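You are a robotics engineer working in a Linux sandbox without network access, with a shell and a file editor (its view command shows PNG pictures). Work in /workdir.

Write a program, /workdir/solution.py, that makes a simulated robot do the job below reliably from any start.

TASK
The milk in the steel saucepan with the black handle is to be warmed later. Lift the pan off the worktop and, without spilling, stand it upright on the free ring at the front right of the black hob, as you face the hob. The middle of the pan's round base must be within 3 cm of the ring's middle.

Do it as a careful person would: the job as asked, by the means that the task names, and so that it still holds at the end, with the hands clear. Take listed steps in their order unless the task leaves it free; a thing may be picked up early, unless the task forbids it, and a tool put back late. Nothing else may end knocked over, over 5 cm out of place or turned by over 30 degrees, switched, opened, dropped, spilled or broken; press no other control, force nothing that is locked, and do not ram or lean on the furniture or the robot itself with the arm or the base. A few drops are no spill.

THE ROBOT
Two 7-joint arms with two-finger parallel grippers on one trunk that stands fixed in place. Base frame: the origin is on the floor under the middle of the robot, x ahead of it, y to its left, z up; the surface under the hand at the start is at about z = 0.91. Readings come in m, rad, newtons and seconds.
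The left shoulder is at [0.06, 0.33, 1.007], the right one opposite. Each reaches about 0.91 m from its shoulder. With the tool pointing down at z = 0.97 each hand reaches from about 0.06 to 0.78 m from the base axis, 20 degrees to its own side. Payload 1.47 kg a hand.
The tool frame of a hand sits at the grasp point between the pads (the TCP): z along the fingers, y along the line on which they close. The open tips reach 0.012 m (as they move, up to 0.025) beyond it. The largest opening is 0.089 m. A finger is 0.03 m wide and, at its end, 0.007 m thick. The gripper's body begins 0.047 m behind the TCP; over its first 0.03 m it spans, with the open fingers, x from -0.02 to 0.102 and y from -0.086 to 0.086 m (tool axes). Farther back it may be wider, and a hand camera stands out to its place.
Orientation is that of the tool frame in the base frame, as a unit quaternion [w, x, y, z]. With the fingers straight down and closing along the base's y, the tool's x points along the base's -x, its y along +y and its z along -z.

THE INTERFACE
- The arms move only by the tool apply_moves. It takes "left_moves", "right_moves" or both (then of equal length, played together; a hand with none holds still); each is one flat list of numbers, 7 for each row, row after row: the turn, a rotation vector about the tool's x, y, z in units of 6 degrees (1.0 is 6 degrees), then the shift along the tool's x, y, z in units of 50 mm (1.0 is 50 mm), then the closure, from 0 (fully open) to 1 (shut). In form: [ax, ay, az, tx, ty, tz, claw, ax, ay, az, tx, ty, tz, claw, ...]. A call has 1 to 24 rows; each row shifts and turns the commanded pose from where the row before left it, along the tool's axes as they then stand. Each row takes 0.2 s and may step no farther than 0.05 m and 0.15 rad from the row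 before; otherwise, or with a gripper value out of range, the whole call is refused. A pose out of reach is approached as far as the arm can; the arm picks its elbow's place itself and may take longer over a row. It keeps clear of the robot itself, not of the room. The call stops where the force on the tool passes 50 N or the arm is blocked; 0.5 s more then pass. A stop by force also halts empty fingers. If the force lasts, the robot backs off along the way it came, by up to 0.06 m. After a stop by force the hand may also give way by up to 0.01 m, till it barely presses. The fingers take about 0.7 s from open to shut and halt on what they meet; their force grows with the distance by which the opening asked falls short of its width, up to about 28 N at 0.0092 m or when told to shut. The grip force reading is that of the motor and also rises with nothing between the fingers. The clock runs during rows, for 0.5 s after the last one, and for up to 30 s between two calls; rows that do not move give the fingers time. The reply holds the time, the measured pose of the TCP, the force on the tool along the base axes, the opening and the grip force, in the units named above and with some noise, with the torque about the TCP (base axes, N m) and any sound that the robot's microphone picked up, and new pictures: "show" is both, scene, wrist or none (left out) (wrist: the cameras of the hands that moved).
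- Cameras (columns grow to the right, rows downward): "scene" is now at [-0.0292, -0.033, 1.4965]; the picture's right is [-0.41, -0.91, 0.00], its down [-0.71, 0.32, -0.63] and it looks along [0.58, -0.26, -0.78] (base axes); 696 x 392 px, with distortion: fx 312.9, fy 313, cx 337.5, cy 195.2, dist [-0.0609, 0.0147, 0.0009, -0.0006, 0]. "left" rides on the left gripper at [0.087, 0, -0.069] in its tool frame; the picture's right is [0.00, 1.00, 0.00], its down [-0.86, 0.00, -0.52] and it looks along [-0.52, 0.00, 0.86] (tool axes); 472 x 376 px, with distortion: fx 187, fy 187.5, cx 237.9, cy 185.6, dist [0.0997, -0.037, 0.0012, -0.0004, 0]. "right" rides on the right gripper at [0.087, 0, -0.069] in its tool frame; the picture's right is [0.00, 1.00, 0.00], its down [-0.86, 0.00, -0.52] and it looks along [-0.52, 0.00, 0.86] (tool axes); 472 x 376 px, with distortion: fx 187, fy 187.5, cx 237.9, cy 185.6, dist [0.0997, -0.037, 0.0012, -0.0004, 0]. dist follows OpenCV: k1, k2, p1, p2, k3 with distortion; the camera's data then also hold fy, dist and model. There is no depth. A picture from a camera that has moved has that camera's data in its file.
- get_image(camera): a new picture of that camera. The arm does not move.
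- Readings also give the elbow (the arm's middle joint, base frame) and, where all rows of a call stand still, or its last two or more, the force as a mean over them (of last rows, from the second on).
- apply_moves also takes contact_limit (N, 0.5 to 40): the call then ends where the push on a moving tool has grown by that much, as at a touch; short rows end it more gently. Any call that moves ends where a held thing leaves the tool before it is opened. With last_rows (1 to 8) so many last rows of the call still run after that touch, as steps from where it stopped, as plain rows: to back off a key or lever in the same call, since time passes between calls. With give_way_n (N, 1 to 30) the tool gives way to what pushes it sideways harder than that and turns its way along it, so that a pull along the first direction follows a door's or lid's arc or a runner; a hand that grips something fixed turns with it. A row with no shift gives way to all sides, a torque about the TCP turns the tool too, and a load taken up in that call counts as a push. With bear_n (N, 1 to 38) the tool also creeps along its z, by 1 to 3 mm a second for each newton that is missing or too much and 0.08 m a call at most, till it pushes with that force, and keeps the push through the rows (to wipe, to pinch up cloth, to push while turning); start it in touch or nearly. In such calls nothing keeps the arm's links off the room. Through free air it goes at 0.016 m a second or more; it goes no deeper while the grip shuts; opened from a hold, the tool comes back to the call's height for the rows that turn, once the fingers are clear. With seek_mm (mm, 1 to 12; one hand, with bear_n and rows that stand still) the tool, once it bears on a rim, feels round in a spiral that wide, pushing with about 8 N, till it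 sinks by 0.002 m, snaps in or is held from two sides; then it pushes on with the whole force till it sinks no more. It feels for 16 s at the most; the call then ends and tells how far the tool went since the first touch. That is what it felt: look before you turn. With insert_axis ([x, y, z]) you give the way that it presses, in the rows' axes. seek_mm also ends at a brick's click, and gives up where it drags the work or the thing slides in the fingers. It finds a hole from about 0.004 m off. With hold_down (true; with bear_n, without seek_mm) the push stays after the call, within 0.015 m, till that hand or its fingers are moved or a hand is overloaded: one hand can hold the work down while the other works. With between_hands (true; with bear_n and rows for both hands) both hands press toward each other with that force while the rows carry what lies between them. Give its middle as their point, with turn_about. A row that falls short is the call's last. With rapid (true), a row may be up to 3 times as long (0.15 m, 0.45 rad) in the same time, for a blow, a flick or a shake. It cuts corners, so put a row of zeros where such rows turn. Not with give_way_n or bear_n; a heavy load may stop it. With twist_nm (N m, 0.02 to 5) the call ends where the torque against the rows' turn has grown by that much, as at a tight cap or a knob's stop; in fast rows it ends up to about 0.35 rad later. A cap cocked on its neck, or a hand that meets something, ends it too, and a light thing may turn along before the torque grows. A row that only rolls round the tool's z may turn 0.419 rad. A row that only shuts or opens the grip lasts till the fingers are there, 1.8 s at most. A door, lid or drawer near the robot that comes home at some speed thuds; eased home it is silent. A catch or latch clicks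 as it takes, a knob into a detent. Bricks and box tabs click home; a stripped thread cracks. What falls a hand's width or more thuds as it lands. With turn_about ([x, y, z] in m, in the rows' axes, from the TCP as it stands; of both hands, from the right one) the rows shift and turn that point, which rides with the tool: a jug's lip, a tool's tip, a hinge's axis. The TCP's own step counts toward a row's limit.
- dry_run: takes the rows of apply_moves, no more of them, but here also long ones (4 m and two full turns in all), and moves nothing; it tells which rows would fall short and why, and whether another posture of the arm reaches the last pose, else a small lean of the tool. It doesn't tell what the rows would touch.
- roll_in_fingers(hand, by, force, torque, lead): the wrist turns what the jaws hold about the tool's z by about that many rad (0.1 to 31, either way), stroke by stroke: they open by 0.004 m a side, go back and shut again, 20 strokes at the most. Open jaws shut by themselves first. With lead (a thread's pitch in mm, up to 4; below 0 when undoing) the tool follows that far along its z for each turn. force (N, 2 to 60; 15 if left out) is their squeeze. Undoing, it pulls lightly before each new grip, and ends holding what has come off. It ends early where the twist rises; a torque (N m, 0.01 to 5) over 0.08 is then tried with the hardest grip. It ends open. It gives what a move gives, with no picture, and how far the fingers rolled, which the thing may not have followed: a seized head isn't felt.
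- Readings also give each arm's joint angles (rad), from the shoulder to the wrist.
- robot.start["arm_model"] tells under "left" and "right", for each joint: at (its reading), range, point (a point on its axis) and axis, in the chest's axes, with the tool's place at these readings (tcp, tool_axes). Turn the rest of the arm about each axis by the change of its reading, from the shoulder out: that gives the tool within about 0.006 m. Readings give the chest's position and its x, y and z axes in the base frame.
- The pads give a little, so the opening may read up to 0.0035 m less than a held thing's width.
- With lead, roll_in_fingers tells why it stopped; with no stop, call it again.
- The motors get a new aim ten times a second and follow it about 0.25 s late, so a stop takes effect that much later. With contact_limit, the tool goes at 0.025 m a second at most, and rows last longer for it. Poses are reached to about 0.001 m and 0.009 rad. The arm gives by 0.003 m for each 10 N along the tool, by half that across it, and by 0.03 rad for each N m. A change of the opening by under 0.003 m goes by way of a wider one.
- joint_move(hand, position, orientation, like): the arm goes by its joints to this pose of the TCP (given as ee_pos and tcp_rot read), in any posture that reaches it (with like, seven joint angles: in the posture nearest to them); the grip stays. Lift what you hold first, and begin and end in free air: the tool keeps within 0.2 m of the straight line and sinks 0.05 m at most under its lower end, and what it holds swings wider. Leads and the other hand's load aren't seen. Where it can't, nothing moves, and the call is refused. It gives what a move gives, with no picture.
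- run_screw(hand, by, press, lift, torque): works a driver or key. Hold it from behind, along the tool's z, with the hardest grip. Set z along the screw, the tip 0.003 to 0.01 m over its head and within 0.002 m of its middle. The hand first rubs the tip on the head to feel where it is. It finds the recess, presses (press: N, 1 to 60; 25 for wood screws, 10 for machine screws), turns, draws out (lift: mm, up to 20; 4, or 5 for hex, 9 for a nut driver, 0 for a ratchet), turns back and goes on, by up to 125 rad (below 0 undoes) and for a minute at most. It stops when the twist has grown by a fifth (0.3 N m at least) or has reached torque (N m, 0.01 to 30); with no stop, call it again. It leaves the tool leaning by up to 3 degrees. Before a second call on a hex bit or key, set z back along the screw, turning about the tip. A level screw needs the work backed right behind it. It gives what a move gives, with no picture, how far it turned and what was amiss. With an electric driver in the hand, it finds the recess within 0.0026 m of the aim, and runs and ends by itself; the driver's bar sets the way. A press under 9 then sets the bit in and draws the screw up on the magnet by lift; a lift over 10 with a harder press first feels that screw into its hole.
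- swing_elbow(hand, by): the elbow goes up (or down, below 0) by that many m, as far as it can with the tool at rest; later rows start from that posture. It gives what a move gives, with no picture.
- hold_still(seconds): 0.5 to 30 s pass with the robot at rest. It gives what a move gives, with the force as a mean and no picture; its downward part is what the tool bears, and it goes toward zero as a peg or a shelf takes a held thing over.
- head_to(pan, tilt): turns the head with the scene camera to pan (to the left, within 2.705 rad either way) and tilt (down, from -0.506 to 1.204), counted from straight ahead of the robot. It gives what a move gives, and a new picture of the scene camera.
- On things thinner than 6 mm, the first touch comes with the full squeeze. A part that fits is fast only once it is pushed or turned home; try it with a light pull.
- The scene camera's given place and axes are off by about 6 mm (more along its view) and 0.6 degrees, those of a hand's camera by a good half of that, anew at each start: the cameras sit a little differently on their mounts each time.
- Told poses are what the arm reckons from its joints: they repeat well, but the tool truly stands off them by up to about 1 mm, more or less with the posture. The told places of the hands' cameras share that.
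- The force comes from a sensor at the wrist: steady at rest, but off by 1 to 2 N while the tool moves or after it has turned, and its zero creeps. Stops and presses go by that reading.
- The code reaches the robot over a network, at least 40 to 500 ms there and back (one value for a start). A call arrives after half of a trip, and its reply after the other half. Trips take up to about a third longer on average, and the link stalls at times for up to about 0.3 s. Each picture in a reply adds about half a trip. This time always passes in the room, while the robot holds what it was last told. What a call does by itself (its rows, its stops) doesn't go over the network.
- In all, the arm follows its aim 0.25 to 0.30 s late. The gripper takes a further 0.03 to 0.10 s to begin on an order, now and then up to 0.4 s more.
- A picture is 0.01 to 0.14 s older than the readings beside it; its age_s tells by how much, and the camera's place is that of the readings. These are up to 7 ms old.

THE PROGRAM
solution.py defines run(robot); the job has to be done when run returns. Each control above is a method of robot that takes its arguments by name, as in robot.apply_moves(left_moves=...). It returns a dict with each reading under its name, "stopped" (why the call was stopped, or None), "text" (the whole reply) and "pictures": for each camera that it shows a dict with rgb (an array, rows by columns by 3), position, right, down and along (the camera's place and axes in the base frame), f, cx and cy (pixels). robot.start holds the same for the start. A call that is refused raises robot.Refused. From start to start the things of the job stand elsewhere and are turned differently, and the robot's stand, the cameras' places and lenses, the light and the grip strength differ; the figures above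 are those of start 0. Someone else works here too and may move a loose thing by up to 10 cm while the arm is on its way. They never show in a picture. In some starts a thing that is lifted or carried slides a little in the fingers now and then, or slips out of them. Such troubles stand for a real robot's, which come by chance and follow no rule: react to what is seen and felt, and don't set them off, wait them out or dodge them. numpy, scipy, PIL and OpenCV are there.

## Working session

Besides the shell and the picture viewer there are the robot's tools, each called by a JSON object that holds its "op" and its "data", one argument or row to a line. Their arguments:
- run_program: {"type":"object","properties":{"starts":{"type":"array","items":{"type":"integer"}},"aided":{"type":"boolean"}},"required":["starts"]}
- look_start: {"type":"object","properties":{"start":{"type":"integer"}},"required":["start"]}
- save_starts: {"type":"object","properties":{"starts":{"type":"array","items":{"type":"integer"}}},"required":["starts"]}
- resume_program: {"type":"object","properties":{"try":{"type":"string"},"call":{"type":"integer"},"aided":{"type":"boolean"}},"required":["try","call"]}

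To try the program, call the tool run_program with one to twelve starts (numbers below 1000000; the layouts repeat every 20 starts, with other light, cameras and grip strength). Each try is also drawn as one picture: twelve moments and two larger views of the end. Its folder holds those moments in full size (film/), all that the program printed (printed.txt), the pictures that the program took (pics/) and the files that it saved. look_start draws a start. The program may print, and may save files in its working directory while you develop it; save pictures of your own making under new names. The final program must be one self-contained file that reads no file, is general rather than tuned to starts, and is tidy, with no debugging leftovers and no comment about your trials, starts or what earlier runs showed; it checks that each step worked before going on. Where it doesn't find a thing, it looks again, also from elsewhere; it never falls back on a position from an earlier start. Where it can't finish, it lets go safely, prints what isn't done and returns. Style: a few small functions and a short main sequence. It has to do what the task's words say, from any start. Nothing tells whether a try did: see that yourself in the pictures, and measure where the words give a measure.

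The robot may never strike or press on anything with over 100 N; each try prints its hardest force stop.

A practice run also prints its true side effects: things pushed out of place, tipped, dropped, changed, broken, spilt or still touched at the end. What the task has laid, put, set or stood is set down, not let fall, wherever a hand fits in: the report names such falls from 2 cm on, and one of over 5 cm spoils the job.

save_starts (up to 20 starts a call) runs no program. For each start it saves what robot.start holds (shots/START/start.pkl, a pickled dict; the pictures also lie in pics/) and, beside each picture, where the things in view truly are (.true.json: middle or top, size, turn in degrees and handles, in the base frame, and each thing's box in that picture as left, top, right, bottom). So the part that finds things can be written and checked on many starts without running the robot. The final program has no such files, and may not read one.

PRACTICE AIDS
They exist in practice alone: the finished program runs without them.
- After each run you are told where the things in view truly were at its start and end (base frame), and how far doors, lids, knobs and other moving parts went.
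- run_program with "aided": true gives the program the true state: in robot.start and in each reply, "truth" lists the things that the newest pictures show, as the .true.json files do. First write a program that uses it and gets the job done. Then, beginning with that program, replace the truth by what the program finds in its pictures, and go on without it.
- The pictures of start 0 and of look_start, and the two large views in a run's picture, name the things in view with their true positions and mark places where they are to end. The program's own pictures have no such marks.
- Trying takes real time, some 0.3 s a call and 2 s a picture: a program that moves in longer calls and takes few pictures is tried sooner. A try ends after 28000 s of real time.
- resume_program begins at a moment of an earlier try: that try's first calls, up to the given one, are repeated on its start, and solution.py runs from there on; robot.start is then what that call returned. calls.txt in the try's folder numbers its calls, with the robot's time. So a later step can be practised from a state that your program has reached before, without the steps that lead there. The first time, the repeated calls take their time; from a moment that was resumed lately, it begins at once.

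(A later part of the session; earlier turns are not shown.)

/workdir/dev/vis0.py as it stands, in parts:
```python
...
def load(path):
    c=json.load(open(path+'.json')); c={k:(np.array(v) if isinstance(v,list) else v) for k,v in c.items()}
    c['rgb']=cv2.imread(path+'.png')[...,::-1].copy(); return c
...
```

```bash
cd /workdir; cat dev/build.sh; wc -l dev/p_*.py; cat dev/p_head.py dev/p_see.py
```

```text
#!/bin/bash
cd /workdir
if [ "$1" = final ]; then cat dev/p_head.py dev/p_see.py dev/p_act.py | grep -v 'DBG\[' > solution.py
else cat dev/p_head.py dev/p_see.py dev/p_act.py dev/p_log.py > solution.py; fi
python3 -c "import ast;ast.parse(open('solution.py').read())" && wc -l solution.py
  271 dev/p_act.py
  232 dev/p_act_v1.py
   58 dev/p_head.py
   52 dev/p_head_v1.py
   52 dev/p_log.py
  203 dev/p_see.py
  868 total
"""Carry a pan of milk by its handle to the front right ring of the hob.

Pinched from above, the rounded handle would swivel between the pads. So the right hand
comes from the side and takes it with one finger below it and one on top.
"""
from collections import namedtuple
from itertools import product

import cv2
import numpy as np
from scipy.ndimage import map_coordinates, maximum_filter
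from scipy.optimize import minimize
from scipy.spatial.transform import Rotation

Pose = namedtuple("Pose", "position rotation")
Pan = namedtuple("Pan", "xy z heading")
Hob = namedtuple("Hob", "outline ring")

UP = np.array([0.0, 0.0, 1.0])
WORKTOP_Z = 0.91
HOB_Z = WORKTOP_Z + 0.006

# The pan's shape (m), measured from the middle of its base.
RIM_RADIUS, RIM_HEIGHT, MILK_HEIGHT = 0.068, 0.0715, 0.031
HANDLE_OUT = np.array([0.089, 0.105, 0.125, 0.145, 0.165, 0.205, 0.219])
HANDLE_HALF_WIDTH = np.array([0.0125, 0.0118, 0.0128, 0.0148, 0.0155, 0.0140, 0.0050])
HANDLE_HALF_THICKNESS = 0.0093
HANDLE_ROOT_HEIGHT, HANDLE_SLOPE = 0.033, 0.27

# Postures that keep the hands out of the head's view, and where the head looks (pan, tilt).
LEFT_PARK = np.array([0.28, 0.48, 1.22])
STANDBY = Pose(np.array([0.42, -0.27, 1.28]), Rotation.from_quat([1, 1, 0, 0]))
STANDBY_JOINTS = [0.2, -0.2, 0.0, 1.2, 0.0, 2.1, -1.4]
SIDEWAYS_JOINTS = [0.1, -0.3, -0.1, 2.1, -1.7, -0.8, -0.2]
CLEAR_Z = 1.24
HEAD_ANGLES = [(0.0, 0.8), (-0.35, 0.8), (0.35, 0.8), (0.0, 1.05), (0.0, 0.55)]

# The hand at the handle; for roll and lean (degrees) see hand_pose.
LOOK_ROLLS = (70, 55, 85)
ENTRY_ROLL, GRIP_ROLL = 25, 12  # any flatter, and the wrist would be down on the worktop
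LEANS = (30, 36, 42, 23)
GRIP_OUT = 0.118  # close to the pan, for a short lever
GRIP_HEIGHT = HANDLE_ROOT_HEIGHT + HANDLE_SLOPE * GRIP_OUT
GRIP_SHORT = 0.003  # short of the handle's axis, so that it lies on the middle of the pads
AJAR = 0.42  # the closure that lets the lower finger pass between handle and worktop

# The end and the far edge of a pad, as the hand's camera sees them (tool frame, fingers shut).
PAD_CORNERS = np.array([[0.015, 0, 0.012], [-0.015, 0, 0.012], [-0.015, 0, -0.02]])

LIFT, SAG = 0.035, 0.003
HANGING, RESTING = 0.4, 0.25  # leverage (N m) above which the pan hangs free, and below which it stands
CLOSE_ENOUGH = 0.018  # leaves room for the camera's error within the 3 cm asked
ATTEMPTS = 6

# Top views cover this part of the worktop (base x and y, m).
CELL = 0.002
GRID = np.stack(np.meshgrid(np.arange(0.2, 1.0, CELL), np.arange(-0.65, 0.75, CELL), indexing="ij"), -1)


# ---------------------------------------------------------------- seeing

class View:
    """A picture whose shade (log brightness, 0 for white) can be read at points in the room."""

    def __init__(self, picture):
        self.camera = picture
        self.eye = np.asarray(picture["position"], float)
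        value = cv2.GaussianBlur(np.asarray(picture["rgb"], np.float32), (0, 0), 0.6).max(axis=2) + 8
        self.image = np.log(value / np.percentile(value, 80))

    def pixels(self, points):
        camera, ray = self.camera, points - self.eye
        depth = np.maximum(ray @ camera["along"], 1e-6)
        x, y = (np.clip(ray @ camera[axis] / depth, -2, 2) for axis in ("right", "down"))
        k1, k2, p1, p2, k3 = camera.get("dist", np.zeros(5))
        r2 = np.minimum(x * x + y * y, 2.5)
        radial = 1 + r2 * (k1 + r2 * (k2 + r2 * k3))
        u = x * radial + 2 * p1 * x * y + p2 * (r2 + 2 * x * x)
        v = y * radial + 2 * p2 * x * y + p1 * (r2 + 2 * y * y)
        return np.stack([camera["cy"] + camera.get("fy", camera["f"]) * v, camera["cx"] + camera["f"] * u])

    def shade(self, points):
        """The shade at these points; nan where they are out of the picture."""
        return map_coordinates(self.image, self.pixels(points), order=1, cval=np.nan)

    def from_above(self, z):
        return self.shade(np.dstack([GRID, np.full(GRID.shape[:2], z)]))

    def edges(self, points, normals, tangents, half):
        """From 0 to 1 at each point: how much more the shade steps across an outline than along it."""
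        reach = 1.3 * np.linalg.norm(points - self.eye, axis=-1, keepdims=True) / self.camera["f"]
        a, b, c, d = self.shade(points + reach * np.array([normals + tangents, normals - tangents,
                                                           -normals + tangents, -normals - tangents]))
        step = np.maximum(np.nan_to_num(np.abs(a + b - c - d) - np.abs(a - b + c - d)) / 2, 0)
        return step / (step + half)


def level(angle):
    return np.stack([np.cos(angle), np.sin(angle), np.zeros_like(angle)], -1)


def unit(vectors):
    return vectors / np.linalg.norm(vectors, axis=-1, keepdims=True)


def circle_kernel(radius):
    """Weights that average round a circle, and each cell's direction from its middle."""
    half = int(radius / CELL) + 4
    i, j = np.mgrid[-half:half + 1, -half:half + 1]
    weight = np.exp(-0.5 * (np.hypot(i, j) - radius / CELL) ** 2)
    return weight / weight.sum(), np.arctan2(j, i)


def peaks(score, count):
    """The cells of the highest peaks, best first."""
    cells = np.argwhere((score == maximum_filter(score, 15)) & (score > 0))
    return [tuple(cell) for cell in cells[np.argsort(-score[tuple(cells.T)])[:count]]]


def find_hob(view):
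    """The big black plate, with the middle of the ring in its front right quarter; or None."""
    top = np.nan_to_num(view.from_above(HOB_Z)).astype(np.float32)
    plain = cv2.medianBlur(cv2.morphologyEx(top, cv2.MORPH_OPEN, np.ones((7, 7))), 5)
    dark = cv2.morphologyEx(np.uint8(plain < -0.85), cv2.MORPH_OPEN, np.ones((25, 25)))
    contours = cv2.findContours(dark, cv2.RETR_EXTERNAL, cv2.CHAIN_APPROX_SIMPLE)[0]
    if not contours:
        return None
    hull = cv2.convexHull(max(contours, key=cv2.contourArea))
    if cv2.contourArea(hull) * CELL ** 2 < 0.18:
        return None
    middle_column, middle_row = cv2.minAreaRect(hull)[0]
    plate = cv2.fillConvexPoly(np.zeros_like(dark), hull, 1)
    lines = np.clip((top - plain) / 0.4, 0, 1) * plate
    score = np.max([cv2.filter2D(lines, -1, circle_kernel(r)[0]) for r in np.arange(0.06, 0.115, CELL)], axis=0)
    score[int(middle_row):] = score[:, int(middle_column):] = 0
    for cell in peaks(score * plate, 1):
        DBG['ring']=score[cell],cv2.contourArea(hull) * CELL ** 2
        if score[cell] > 0.35:
            return Hob(np.float32(GRID[hull[:, 0, 1], hull[:, 0, 0]]), GRID[cell])
    return None


def handle_point(pan, out):
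    """The point on the handle's axis that lies so far out from the pan's middle."""
    slanted = level(pan.heading) + HANDLE_SLOPE * UP
    return np.r_[pan.xy, pan.z + HANDLE_ROOT_HEIGHT] + np.multiply.outer(out, slanted)


def handle_axes(heading):
    """Unit vectors along the handle, level across it, and up through it."""
    along = unit(level(heading) + HANDLE_SLOPE * UP)
    across = level(heading + np.pi / 2)
    return along, across, np.cross(along, across)


def rim_match(view, pan):
    """How well the picture shows the rim there, from 0 to 1."""
    angles = np.linspace(0, 2 * np.pi, 90, endpoint=False)
    points = np.r_[pan.xy, pan.z + RIM_HEIGHT] + RIM_RADIUS * level(angles)
    return view.edges(points, level(angles), level(angles + np.pi / 2), 0.12).mean()


def milk_contrast(view, pan):
    """How much lighter the picture is where the milk should be than on the far wall above it."""
    away = pan.xy - view.eye[:2]
    arc = RIM_RADIUS * level(np.arctan2(away[1], away[0]) + np.linspace(-0.7, 0.7, 15))
    milk = view.shade(np.r_[pan.xy, pan.z + MILK_HEIGHT] + 0.55 * arc)
    wall = view.shade(np.r_[pan.xy, pan.z + (MILK_HEIGHT + RIM_HEIGHT) / 2] + 0.93 * arc)
    return np.median(np.nan_to_num(milk - wall))


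def handle_match(view, pan):
    """How well the picture shows the black handle there, from 0 to 1."""
    along, across, through = handle_axes(pan.heading)
    out = np.linspace(HANDLE_OUT[0] + 0.005, HANDLE_OUT[-2], 20)
    axis = handle_point(pan, out)
    side = unit(np.cross(along, axis - view.eye))
    half = np.hypot(np.interp(out, HANDLE_OUT, HANDLE_HALF_WIDTH) * (side @ across),
                    HANDLE_HALF_THICKNESS * (side @ through))[:, None]
    black = np.clip((-0.4 - np.nan_to_num(view.shade(axis))) / 0.3, 0, 1)
    one, other = (view.edges(axis + sign * half * side, side, along, 0.3) for sign in (1, -1))
    collar = handle_point(pan, HANDLE_OUT[0]) + np.linspace(-0.003, 0.003, 3)[:, None] * side[0]
    return 0.85 * np.mean(black * np.sqrt(one * other)) + 0.15 * view.edges(collar, along[None], side[:1], 0.3).mean()


def polish(match, guess, steps):
    """Climb from the guess to the nearest best match."""
    simplex = guess + np.vstack([np.zeros(len(steps)), np.diag(steps)])
    best = minimize(lambda p: -match(p), guess, method="Nelder-Mead",
                    options={"initial_simplex": simplex, "xatol": 2e-4, "fatol": 1e-3})
    return best.x, -best.fun


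def rim_candidates(view, base_z, near=None):
    """The middles of the roundest pan-sized outlines that have milk inside."""
    top = view.from_above(base_z + RIM_HEIGHT)
    gx, gy = np.nan_to_num(np.gradient(top))
    slope = np.hypot(gx, gy)
    strength, direction = slope / (slope + 0.04), np.arctan2(gy, gx)
    weight, angle = circle_kernel(RIM_RADIUS)
    score = sum(cv2.filter2D(strength * wave(2 * direction), -1, weight * wave(2 * angle))
                for wave in (np.cos, np.sin))
    score[cv2.blur(np.nan_to_num(top, nan=-2), (35, 35)) < -0.55] = 0
    if near is not None:
        score[np.linalg.norm(GRID - near, axis=-1) > 0.08] = 0
    middles = [GRID[cell] for cell in peaks(score, 15)]
    return [xy for xy in middles if milk_contrast(view, Pan(xy, base_z, 0.0)) > 0.07][:3]


def find_rim(view, base_z, near):
    """The middle of the pan, by its rim alone, if it is close to where it is expected; or None."""
    fits = [polish(lambda xy: rim_match(view, Pan(xy, base_z, 0.0)), guess, [0.002, 0.002])
            for guess in rim_candidates(view, base_z, near)]
    xy, match = max(fits, key=lambda fit: fit[1], default=(None, 0))
    DBG['rim']=match
    return xy if match > 0.33 else None


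def find_pan(view, base_z, near=None):
    """The pan, by its rim and handle together; or None."""
    def match(p):
        pan = Pan(p[:2], base_z, p[2])
        return (rim_match(view, pan) + handle_match(view, pan)) / 2

    fits = []
    for xy in rim_candidates(view, base_z, near):
        heading = max(np.radians(np.arange(-180, 180, 1.5)), key=lambda a: handle_match(view, Pan(xy, base_z, a)))
        fits.append(polish(match, np.r_[xy, heading], [0.003, 0.003, 0.02]))
    best, _ = max(fits, key=lambda fit: fit[1], default=(np.zeros(3), 0))
    pan = Pan(best[:2], base_z, best[2])
    DBG['pan']=rim_match(view, pan),handle_match(view, pan),sorted([f[1] for f in fits])[::-1][:2]
    return pan if rim_match(view, pan) > 0.3 and handle_match(view, pan) > 0.3 else None


def find_standing_pan(view, hob):
    """The pan, whether it stands on the worktop or on the hob, with its middle taken from the rim; or None."""
    pan = find_pan(view, WORKTOP_Z)
    if pan is None:
        return None
    base_z = HOB_Z if cv2.pointPolygonTest(hob.outline, pan.xy.tolist(), True) > -0.02 else WORKTOP_Z
    middle = find_rim(view, base_z, pan.xy)
    return None if middle is None else Pan(middle, base_z, pan.heading)


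def pads_match(view, hand, gap):
    """How well the picture shows the hand's two pads there, from 0 to 1."""
    corners = hand.position + np.array([hand.rotation.apply(PAD_CORNERS + [0, y, 0]) for y in (gap / 2, -gap / 2)])
    points, tangents = np.linspace(corners[:, :-1], corners[:, 1:], 12)[1:-1], unit(np.diff(corners, axis=1))
    return view.edges(points, unit(np.cross(tangents, points - view.eye)), tangents, 0.5).mean()


def true_up(view, hand, gap):
    """The hand camera's view, with the error of its mount taken out by where the pads show."""
    def match(shift):
        return pads_match(view, Pose(hand.position - shift, hand.rotation), gap)

    guess = max(product(np.linspace(-0.009, 0.009, 13), repeat=3), key=match)
    shift, best = polish(match, np.array(guess), [0.001] * 3)
    DBG['pads']=best,shift*1000
    return View({**view.camera, "position": view.eye + shift}) if best > 0.4 else view
```

```bash
cd /workdir; cat dev/p_act.py; cat dev/p_log.py
```

```text
# ---------------------------------------------------------------- moving

class Setback(Exception):
    """A step did not work."""


def between(start, end, part):
    turn = (start.rotation.inv() * end.rotation).as_rotvec()
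    return Pose(start.position + part * (end.position - start.position),
                start.rotation * Rotation.from_rotvec(part * turn))


def row(start, end, closure):
    """The row of apply_moves that leads from one pose to the other."""
    turn = (start.rotation.inv() * end.rotation).as_rotvec()
    shift = start.rotation.inv().apply(end.position - start.position)
    return [*(turn / np.radians(6)), *(shift / 0.05), closure]


def shifted(pose, shift):
    return Pose(pose.position + shift, pose.rotation)


def at_height(pose, z):
    return Pose(np.r_[pose.position[:2], z], pose.rotation)


class Arm:
    """One arm, with its latest readings."""

    def __init__(self, robot, side):
        self.robot, self.side, self.reply = robot, side, robot.start
        self.closure, self.empty_torque = 0.0, np.zeros(3)

    def read(self, name):
        return np.asarray(self.reply[f"{self.side}_{name}"], float)

    @property
    def pose(self):
        return Pose(self.read("ee_pos"), Rotation.from_quat(np.roll(self.read("tcp_rot"), -1)))

    def moves(self, rows):
        return {f"{self.side}_moves": np.ravel(rows).tolist()}

    def rows_through(self, poses):
        return [row(start, end, self.closure) for start, end in zip([self.pose, *poses], poses)]

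    def can_reach(self, *poses):
        return "every row is in reach" in self.robot.dry_run(**self.moves(self.rows_through(poses)))["text"]

    def move(self, goal, step=0.04, **options):
        """Ease straight to the pose, by that much a row at most. Tells whether the hand got there."""
        start = self.pose
        steps = max(np.linalg.norm(goal.position - start.position) / step,
                    (start.rotation.inv() * goal.rotation).magnitude() / 0.13)
        ticks = np.linspace(0, 1, int(1.5 * steps) + 2)[1:]
        rows = self.rows_through([between(start, goal, t * t * (3 - 2 * t)) for t in ticks])
        for first in range(0, len(rows), 24):
            self.reply = self.robot.apply_moves(**self.moves(rows[first:first + 24]), **options)
            if self.reply["stopped"]:
                return False
        return np.linalg.norm(self.pose.position - goal.position) < 0.008

    def swing(self, goal, joints):
        """Go to the pose by the joints, to the posture nearest those given. Tells whether the hand got there.

        Where the robot finds no such way, the hand goes straight for a part of it first.
        """
        for part in (0.3, 0.5, 1.0):
            try:
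                self.reply = self.robot.joint_move(hand=self.side, position=goal.position.tolist(), like=joints,
                                                   orientation=np.roll(goal.rotation.as_quat(), 1).tolist())
                break
            except self.robot.Refused:
                self.move(between(self.pose, goal, part))
        return np.linalg.norm(self.pose.position - goal.position) < 0.03

    def grip(self, closure, stages=1):
        closures, self.closure = np.linspace(self.closure, closure, stages + 1)[1:], closure
        self.reply = self.robot.apply_moves(**self.moves([[0] * 6 + [c] for c in [*closures, closure, closure]]))


def hand_pose(pan, out, roll, lean, back=0.0):
    """The hand at the handle, or that far back from it, with its camera on the pan's side.

    With no roll the fingers come level from the side, with 90 degrees from above.
    The lean points them toward the pan, which keeps the camera off its wall.
    """
    along, across, through = handle_axes(pan.heading)
    square = Rotation.from_matrix(np.column_stack([-along, through, across]))
    rotation = square * Rotation.from_euler("XY", [roll, lean], degrees=True)
    return Pose(handle_point(pan, out) - GRIP_SHORT * across - rotation.apply([0, 0, back]), rotation)


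# ---------------------------------------------------------------- the steps

def overhead(pose, yaw):
    """The pose at a height that clears everything on the worktop, turned left by so many degrees."""
    position = np.r_[pose.position[:2], max(pose.position[2], CLEAR_Z)]
    return Pose(position, Rotation.from_euler("z", yaw, degrees=True) * pose.rotation)


def rise(arm, yaws):
    tops = [overhead(arm.pose, yaw) for yaw in yaws]
    arm.move(next(filter(arm.can_reach, tops), tops[0]))
    if arm.pose.position[2] < CLEAR_Z - 0.1:
        raise Setback("the right hand cannot rise")


def stand_by(arm, yaws=(0, 20, 40, -20)):
    """Lift the right hand straight up, then take it out of the head's view by its joints."""
    rise(arm, yaws)
    if not arm.swing(STANDBY, STANDBY_JOINTS):
        raise Setback("the right hand did not get clear")


def clear_view(left, right):
    left.move(Pose(LEFT_PARK, left.pose.rotation))
    if np.linalg.norm(left.pose.position - LEFT_PARK) > 0.1:
        raise Setback("the left hand did not get clear")
    stand_by(right)


def look(robot, camera):
    return View(robot.get_image(camera=camera)["pictures"][camera])


def search(robot, find, name):
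    """Look for something with the head, from one angle after another."""
    for angle, tilt in HEAD_ANGLES:
        found = find(View(robot.head_to(pan=angle, tilt=tilt)["pictures"]["scene"]))
        if found is not None:
            return found
    raise Setback(f"the {name} is not to be seen")


def check_unmoved(robot, seen):
    now = find_rim(look(robot, "scene"), seen.z, seen.xy)
    if now is None or np.linalg.norm(now - seen.xy) > 0.008:
        raise Setback("the pan is no longer where it was")


def measure_closely(arm, seen):
    """The pan as the hand's camera finds it from above, which is truer than the head's view."""
    for roll in LOOK_ROLLS:
        arm.move(hand_pose(seen, 0.012, roll, 30, back=0.173))
        check_unmoved(arm.robot, seen)
        arm.reply = arm.robot.hold_still(seconds=0.5)
        view = true_up(look(arm.robot, arm.side), arm.pose, arm.read("finger_gap"))
        pan = find_pan(view, seen.z, seen.xy)
        if pan is not None:
            return pan
    raise Setback("the hand's camera does not find the pan")


def plan_way_in(arm, pan):
    """Two poses in reach: just before the handle, and round it."""
    for lean in LEANS:
        way = [hand_pose(pan, GRIP_OUT, ENTRY_ROLL, lean, back=0.06), hand_pose(pan, GRIP_OUT, GRIP_ROLL, lean)]
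        if arm.can_reach(*way):
            return way
    raise Setback("the handle is out of reach")


def grips_handle(arm):
    return abs(arm.read("finger_gap") - 2 * HANDLE_HALF_THICKNESS) < 0.005


def leverage(arm, pan):
    """The moment with which the pan weighs on the fingers (N m)."""
    return (arm.empty_torque - arm.read("torque")) @ level(pan.heading + np.pi / 2)


def turn_sideways(arm, pan):
    """High above the pan, take the posture from which the hand can come down beside the handle."""
    rise(arm, (0,))
    if not arm.swing(overhead(hand_pose(pan, GRIP_OUT, GRIP_ROLL, LEANS[0], back=0.06), 15), SIDEWAYS_JOINTS):
        raise Setback("the hand did not turn sideways")


def take_handle(arm, seen):
    pan = measure_closely(arm, seen)
    turn_sideways(arm, pan)
    for pose, closure in zip(plan_way_in(arm, pan), (AJAR, 1.0)):
        if not arm.move(pose, contact_limit=5):
            raise Setback("the fingers did not get round the handle")
        check_unmoved(arm.robot, seen)
        arm.empty_torque = arm.read("torque")
        arm.grip(closure)
    if not grips_handle(arm):
        raise Setback("the fingers did not shut on the handle")


def carry(arm, pan, shift, rotation, step):
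    """Move the held pan in short legs, and feel after each that it still hangs in the fingers."""
    start, legs = Pose(arm.pose.position, rotation), int(np.linalg.norm(shift) / 0.1) + 1
    for leg in range(1, legs + 1):
        arrived = arm.move(shifted(start, shift * leg / legs), step)
        if leverage(arm, pan) < HANGING or not grips_handle(arm):
            raise Setback("the pan has slipped in the fingers")
        if not arrived:
            raise Setback("the carry fell short")


def bring_over_ring(arm, seen, ring):
    rotation = arm.pose.rotation
    carry(arm, seen, LIFT * UP, rotation, 0.006)
    carry(arm, seen, np.r_[ring - seen.xy, 0], rotation, 0.012)
    for _ in range(3):
        middle = find_rim(look(arm.robot, "scene"), arm.pose.position[2] - GRIP_HEIGHT - SAG, ring)
        if middle is None or np.linalg.norm(ring - middle) < 0.005:
            return
        carry(arm, seen, np.r_[ring - middle, 0], rotation, 0.008)


def set_down(arm, pan):
    """Lower the pan bit by bit until it stands, open slowly, and follow the handle down if it sinks."""
    start = arm.pose
    for z in np.arange(start.position[2], WORKTOP_Z + GRIP_HEIGHT - 0.005, -0.0025)[1:]:
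        if leverage(arm, pan) < RESTING:
            break
        arm.move(at_height(start, z), contact_limit=5)
    arm.grip(AJAR, stages=6)
    if arm.pose.position[2] > HOB_Z + GRIP_HEIGHT + 0.003:
        arm.move(at_height(start, HOB_Z + GRIP_HEIGHT), step=0.004, contact_limit=5)


def draw_back(arm, pan):
    """Slide the fingers square off the handle, more steeply if the elbow cannot fold far enough."""
    start = arm.pose
    aside = -0.075 * (handle_axes(pan.heading)[1] - 0.15 * UP)
    backs = [Pose(start.position + aside, start.rotation * Rotation.from_euler("x", pitch, degrees=True))
             for pitch in (0, 15, 30)]
    arm.move(next(filter(arm.can_reach, backs), backs[0]), step=0.02)
    if np.linalg.norm(arm.pose.position - start.position) < 0.045:
        raise Setback("the hand cannot get away from the handle")


def let_go(arm, pan):
    """Set down whatever is held and take the hand away."""
    if arm.closure > AJAR and arm.read("finger_gap") > 0.008:
        set_down(arm, pan)
    if arm.closure > 0:
        draw_back(arm, pan)
    stand_by(arm, (20, 40, 0, -20))
    arm.grip(0.0)


def run(robot):
    left, right = Arm(robot, "left"), Arm(robot, "right")
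    try:
        clear_view(left, right)
        hob = search(robot, find_hob, "hob")
        for attempts_left in range(ATTEMPTS, -1, -1):
            seen = search(robot, lambda view: find_standing_pan(view, hob), "pan")
            miss = np.linalg.norm(seen.xy - hob.ring)
            if miss < CLOSE_ENOUGH:
                print(f"Done: the pan stands {1000 * miss:.0f} mm from the middle of the ring.")
                return
            if not attempts_left:
                raise Setback(f"the pan stands {100 * miss:.1f} cm from the middle of the ring")
            try:
                take_handle(right, seen)
                bring_over_ring(right, seen, hob.ring)
            except (Setback, robot.Refused) as why:
                print(f"Starting over: {why}.")
            let_go(right, seen)
    except (Setback, robot.Refused) as why:
        print(f"Not done: {why}.")


DBG = {}
class Logged:
    def __init__(s, robot):
        s._r = robot; s.start = robot.start; s.Refused = robot.Refused; s.f = open('log.txt', 'w'); s.prev = {}
        s.note('start', {}, robot.start)
    def note(s, name, kw, L):
        import inspect
        who = [f.function for f in inspect.stack()[2:7] if f.function not in ('play', 'advance', 'move', 'call', 'look', '<module>')][:2]
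        if DBG: s.f.write('      dbg %s\n' % {k: np.round(np.hstack([np.ravel(x) for x in v]) if isinstance(v, tuple) else v, 3).tolist() for k, v in DBG.items()}); DBG.clear()
        k = {a: (len(b) // 7 if a.endswith('moves') else b) for a, b in kw.items() if a not in ('like', 'orientation', 'position')}
        t = '%5.1f %s %s %s' % (L.get('time_s', -1), '<'.join(who), name, list(k.values()))
        if name not in ('get_image', 'head_to', 'dry_run') and 'left_moves' not in kw:
            t += ' p%s F%s T%s gap %s/%s q%s' % (np.round(L['right_ee_pos'], 3).tolist(), np.round(L['right_contact_force'], 1).tolist(), np.round(L['right_torque'], 2).tolist(), L['right_finger_gap'], L['right_gripper_force'], np.round(L['right_joint angles'], 1).tolist())
        if name == 'dry_run': t += ' ' + L['text'][:150]
        if L.get('stopped'): t += ' STOP ' + L['stopped'][:200]
        for l in L.get('text', '').splitlines():
            if any(w in l.lower() for w in ('sound', 'heard', 'short', 'thud', 'reach')) and name != 'dry_run': t += ' TXT ' + l[:200]
        s.f.write(t.replace(', ', ',') + '\n')
        T = L.get('truth') or []
        for th in (T['things'] if isinstance(T, dict) else T):
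            if th['name'] == 'milk pan':
                hd = np.radians(th['yaw']); v = np.r_[np.array(th['handles'][0]) - 0.16 * np.array([np.cos(hd), np.sin(hd), 0]), th['yaw'], th.get('tilt', 0)]
            else:
                v = np.array(th.get('middle', th.get('top', [0])))
            if th['name'] in s.prev and np.abs(v - s.prev[th['name']]).max() > 0.0015 or (th['name'] not in s.prev and th['name'] in ('milk pan', 'hob front right ring')):
                s.f.write('      TRUE %s %s %s\n' % (th['name'], np.round(v, 3).tolist(), {a: b for a, b in th.items() if a not in ('name', 'box', 'size', 'handles', 'yaw', 'middle', 'top')} or ''))
                s.prev[th['name']] = v
            s.prev.setdefault(th['name'], v)
        s.f.flush()
    def __getattr__(s, name):
        def call(**kw):
            try:
                L = getattr(s._r, name)(**kw)
            except s.Refused as e:
                s.f.write('REFUSED %s %s\n' % (name, e)); s.f.flush(); raise
            s.note(name, kw, L); return L
        return call
def _spy(name):
    f = globals()[name]
    def g(*a, **k):
        out = f(*a, **k)
        if out is not None: DBG[name + str(len(DBG))] = (out.ring if name == 'find_hob' else out if name == 'find_rim' else np.r_[out.xy, np.degrees(out.heading)])
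        return out
    globals()[name] = g
for _n in ('find_hob', 'find_rim', 'find_pan'): _spy(_n)
_run = run
def run(robot):
    r = Logged(robot)
    try: _run(r)
    finally: r.note('end', {}, robot.hold_still(seconds=0.5))
```

```bash
cd /workdir; ls dev shots | head -80; python3 - <<'E'
import json,glob,os
for s in range(20):
    f=glob.glob(f'shots/{s}/**/*scene*.true.json',recursive=True)
    if not f: continue
    T=json.load(open(f[0]))
    T=T['things'] if isinstance(T,dict) else T
    print(s,[(t['name'][:14],[round(x,2) for x in t.get('middle',t.get('top'))][:2],round(t.get('yaw',0))) for t in T if 'ring' not in t['name'] or 'front right' in t['name']])
E
```

```text
dev:
a1.py
base.py
build.sh
cal.py
cams.py
crop.py
e1.py
e2.py
e3.py
e4.py
exp.sh
g1.py
ik.py
ik2.py
m_left_0.png
m_left_12.png
m_right_0.png
m_right_12.png
m_scene_0.png
m_scene_12.png
m_scene_18.png
m_scene_6.png
mont.py
p_act.py
p_act_v1.py
p_head.py
p_head_v1.py
p_log.py
p_see.py
q.sh
short.py
sim.py
sim2.py
sim3.py
sim4.py
stage.py
summ.py
t1.py
t2.py
t3.py
t4.py
t5.py
t6.py
t7.py
tab.py
vis0.py
x1.py
x2.py
yaws.py
z.png
z.py
z2.png

shots:
0
1
10
11
12
13
14
15
16
17
18
19
2
3
4
5
6
7
8
9Traceback (most recent call last):
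  File "<stdin>", line 7, in <module>
TypeError: 'NoneType' object is not iterable
```

View /workdir/start0/pics/000_scene.png

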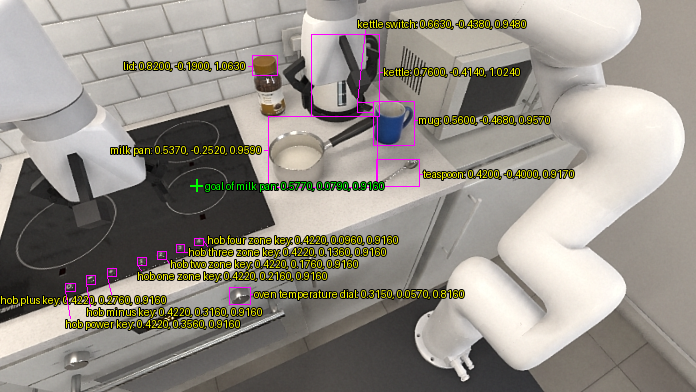

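```bash
cd /workdir; python3 - <<'E'
import json,glob,os
for s in range(20):
    f=glob.glob(f'shots/{s}/**/*scene*.true.json',recursive=True)
    if not f: continue
    T=json.load(open(f[0]))
    T=T['things'] if isinstance(T,dict) else T
    o=[]
    for t in T:
        p=t.get('middle') or t.get('top') or t.get('place') or t.get('at')
        if p is None: 
            if s==0: print(t)
            continue
        if any(w in t['name'] for w in ('pan','mug','spoon','front right','lid')) or t['name']=='kettle':
            o.append('%s %.2f,%.2f y%d'%(t['name'][:8],p[0],p[1],round(t.get('yaw',0))))
    print(s,' | '.join(o))
E
cat dev/sim4.py; cat dev/q.sh; cat dev/exp.sh
```

```text
{'name': 'milk pan', 'centre': [0.537, -0.252, 0.959], 'size': [0.288, 0.145, 0.098], 'yaw': -90.0, 'tilt': 0, 'foot_top_z': [0.91, 1.008], 'handles': [[0.541, -0.337, 0.986]], 'box': [268, 116, 377, 187]}
{'name': 'hob three zone key', 'centre': [0.422, 0.136, 0.916], 'handles': [[0.422, 0.136, 0.918]], 'moves': 'slides', 'axis': [0.0, 0.0, -1.0], 'now': -0.0, 'shut_open': [0.0, 0.002], 'box': [176, 244, 184, 252]}
{'name': 'hob four zone key', 'centre': [0.422, 0.096, 0.916], 'handles': [[0.422, 0.096, 0.918]], 'moves': 'slides', 'axis': [0.0, 0.0, -1.0], 'now': -0.0, 'shut_open': [0.0, 0.002], 'box': [194, 238, 203, 245]}
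{'name': 'hob two zone key', 'centre': [0.422, 0.176, 0.916], 'handles': [[0.422, 0.176, 0.918]], 'moves': 'slides', 'axis': [0.0, 0.0, -1.0], 'now': -0.0, 'shut_open': [0.0, 0.002], 'box': [157, 251, 166, 259]}
{'name': 'hob one zone key', 'centre': [0.422, 0.216, 0.916], 'handles': [[0.422, 0.216, 0.918]], 'moves': 'slides', 'axis': [0.0, 0.0, -1.0], 'now': -0.0, 'shut_open': [0.0, 0.002], 'box': [137, 257, 146, 265]}
{'name': 'hob plus key', 'centre': [0.422, 0.276, 0.916], 'handles': [[0.422, 0.276, 0.918]], 'moves': 'slides', 'axis': [0.0, 0.0, -1.0], 'now': -0.0, 'shut_open': [0.0, 0.002], 'box': [107, 268, 116, 276]}
{'name': 'hob minus key', 'centre': [0.422, 0.316, 0.916], 'handles': [[0.422, 0.316, 0.918]], 'moves': 'slides', 'axis': [0.0, 0.0, -1.0], 'now': -0.0, 'shut_open': [0.0, 0.002], 'box': [86, 275, 95, 284]}
{'name': 'teaspoon', 'centre': [0.42, -0.4, 0.917], 'size': [0.14, 0.029, 0.014], 'yaw': -80.0, 'tilt': 0, 'foot_top_z': [0.91, 0.924], 'handles': [[0.416, -0.381, 0.917]], 'box': [376, 159, 419, 186]}
{'name': 'hob power key', 'centre': [0.422, 0.356, 0.916], 'handles': [[0.422, 0.356, 0.918]], 'moves': 'slides', 'axis': [0.0, 0.0, -1.0], 'now': -0.0, 'shut_open': [0.0, 0.002], 'box': [65, 283, 75, 291]}
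{'name': 'oven temperature dial', 'centre': [0.315, 0.057, 0.816], 'handles': [[0.312, 0.057, 0.816]], 'moves': 'turns', 'axis': [1.0, 0.0, 0.0], 'pivot': [0.326, 0.057, 0.816], 'now': 0.0, 'shut_open': [0.0, 260.0], 'box': [229, 287, 250, 304]}
{'name': 'mug', 'centre': [0.56, -0.468, 0.957], 'size': [0.116, 0.078, 0.095], 'yaw': -90.0, 'tilt': 0, 'foot_top_z': [0.91, 1.005], 'handles': [[0.56, -0.522, 0.965]], 'box': [373, 101, 414, 145]}
{'name': 'kettle lid', 'centre': [0.76, -0.386, 1.125], 'handles': [[0.76, -0.369, 1.148]], 'moves': 'turns', 'axis': [1.0, 0.0, 0.0], 'pivot': [0.76, -0.444, 1.125], 'now': -0.0, 'shut_open': [0.0, 82.0]}
{'name': 'kettle switch', 'centre': [0.663, -0.438, 0.948], 'handles': [[0.659, -0.44, 0.952]], 'moves': 'turns', 'axis': [0.5, -0.87, 0.0], 'pivot': [0.697, -0.418, 0.948], 'now': 0.0, 'shut_open': [0.0, 14.0], 'box': [357, 102, 373, 112]}
{'name': 'lid', 'centre': [0.82, -0.19, 1.063], 'size': [0.066, 0.065, 0.026], 'yaw': -90.0, 'tilt': 0, 'foot_top_z': [1.05, 1.076], 'box': [252, 55, 277, 75]}
{'name': 'kettle', 'centre': [0.76, -0.414, 1.024], 'size': [0.219, 0.156, 0.196], 'yaw': -90.0, 'tilt': 0, 'foot_top_z': [0.926, 1.122], 'handles': [[0.76, -0.507, 1.039]], 'box': [311, 34, 379, 116]}
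0 hob fron 0.58,0.08 y-90
1 hob fron 0.53,0.13 y-90
2 hob fron 0.58,0.18 y-90
3 hob fron 0.53,0.13 y-90
4 hob fron 0.63,0.13 y-90
5 hob fron 0.58,0.13 y-90
6 hob fron 0.53,0.08 y-90
7 hob fron 0.63,0.18 y-90
8 hob fron 0.53,0.13 y-90
9 hob fron 0.58,0.13 y-90
10 hob fron 0.58,0.13 y-90
11 hob fron 0.58,0.13 y-90
12 hob fron 0.58,0.08 y-90
13 hob fron 0.63,0.13 y-90
14 hob fron 0.63,0.13 y-90
15 hob fron 0.53,0.13 y-90
16 hob fron 0.53,0.13 y-90
17 hob fron 0.63,0.13 y-90
18 hob fron 0.63,0.08 y-90
19 hob fron 0.63,0.13 y-90
from sim import *
def err(q,g):
    a,b,_,_=jac(q); return np.linalg.norm(a-g.position)+0.1*(g.rotation*Rot.from_matrix(b).inv()).magnitude()
for ring in ([0.627,0.129],[0.627,0.179],[0.527,0.079],[0.527,0.179],[0.627,0.079]):
    pan=Pan(np.array(ring)-[0.03,0.24],0.91,-np.pi/2); hold=hand_pose(pan,GRIP_OUT,12,30)
    top=overhead(hand_pose(pan,GRIP_OUT,12,30,0.06),15)
    q,e=solve(top,SIDEWAYS_JOINTS)
    end=shifted(hold,[0.03,0.24,0.006]); back=shifted(end,[-0.075,0,0.011])
    for g in (hand_pose(pan,GRIP_OUT,25,30,0.06),hold,end,back): q=follow(q,g,15)
    print(ring,np.round(q,1))
    for yaw in (0,20): print('   up',yaw,np.round(follow(q,overhead(back,yaw)),1))
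    for dz in (0.04,0.08):
      for y in (-0.2,-0.27):
        g=Pose(np.array([0.47,y,1.24]),top.rotation); q2=follow(follow(q,shifted(back,dz*UP),8),g); print('   diag',dz,y,np.round(q2,1),round(err(q2,g),3))
#!/bin/bash
for d in $@; do echo "$d" | tr '\n' ' '; grep -E 'joint_move|measure_closely.*apply|grip<take|grip<let|draw_back.*apply|stand_by<let.*apply' $d/log.txt | sed -E 's/^ *[0-9.]+ ([a-z]{3}).* q(\[[^]]*\]).*/\1\2/' | sed -n '1,2p;4,7p' | tr '\n' ' '; echo; done
#!/bin/bash
cd /workdir; (cat dev/p_head.py dev/p_see.py dev/p_act.py dev/$1; echo "$2") > solution.py
```

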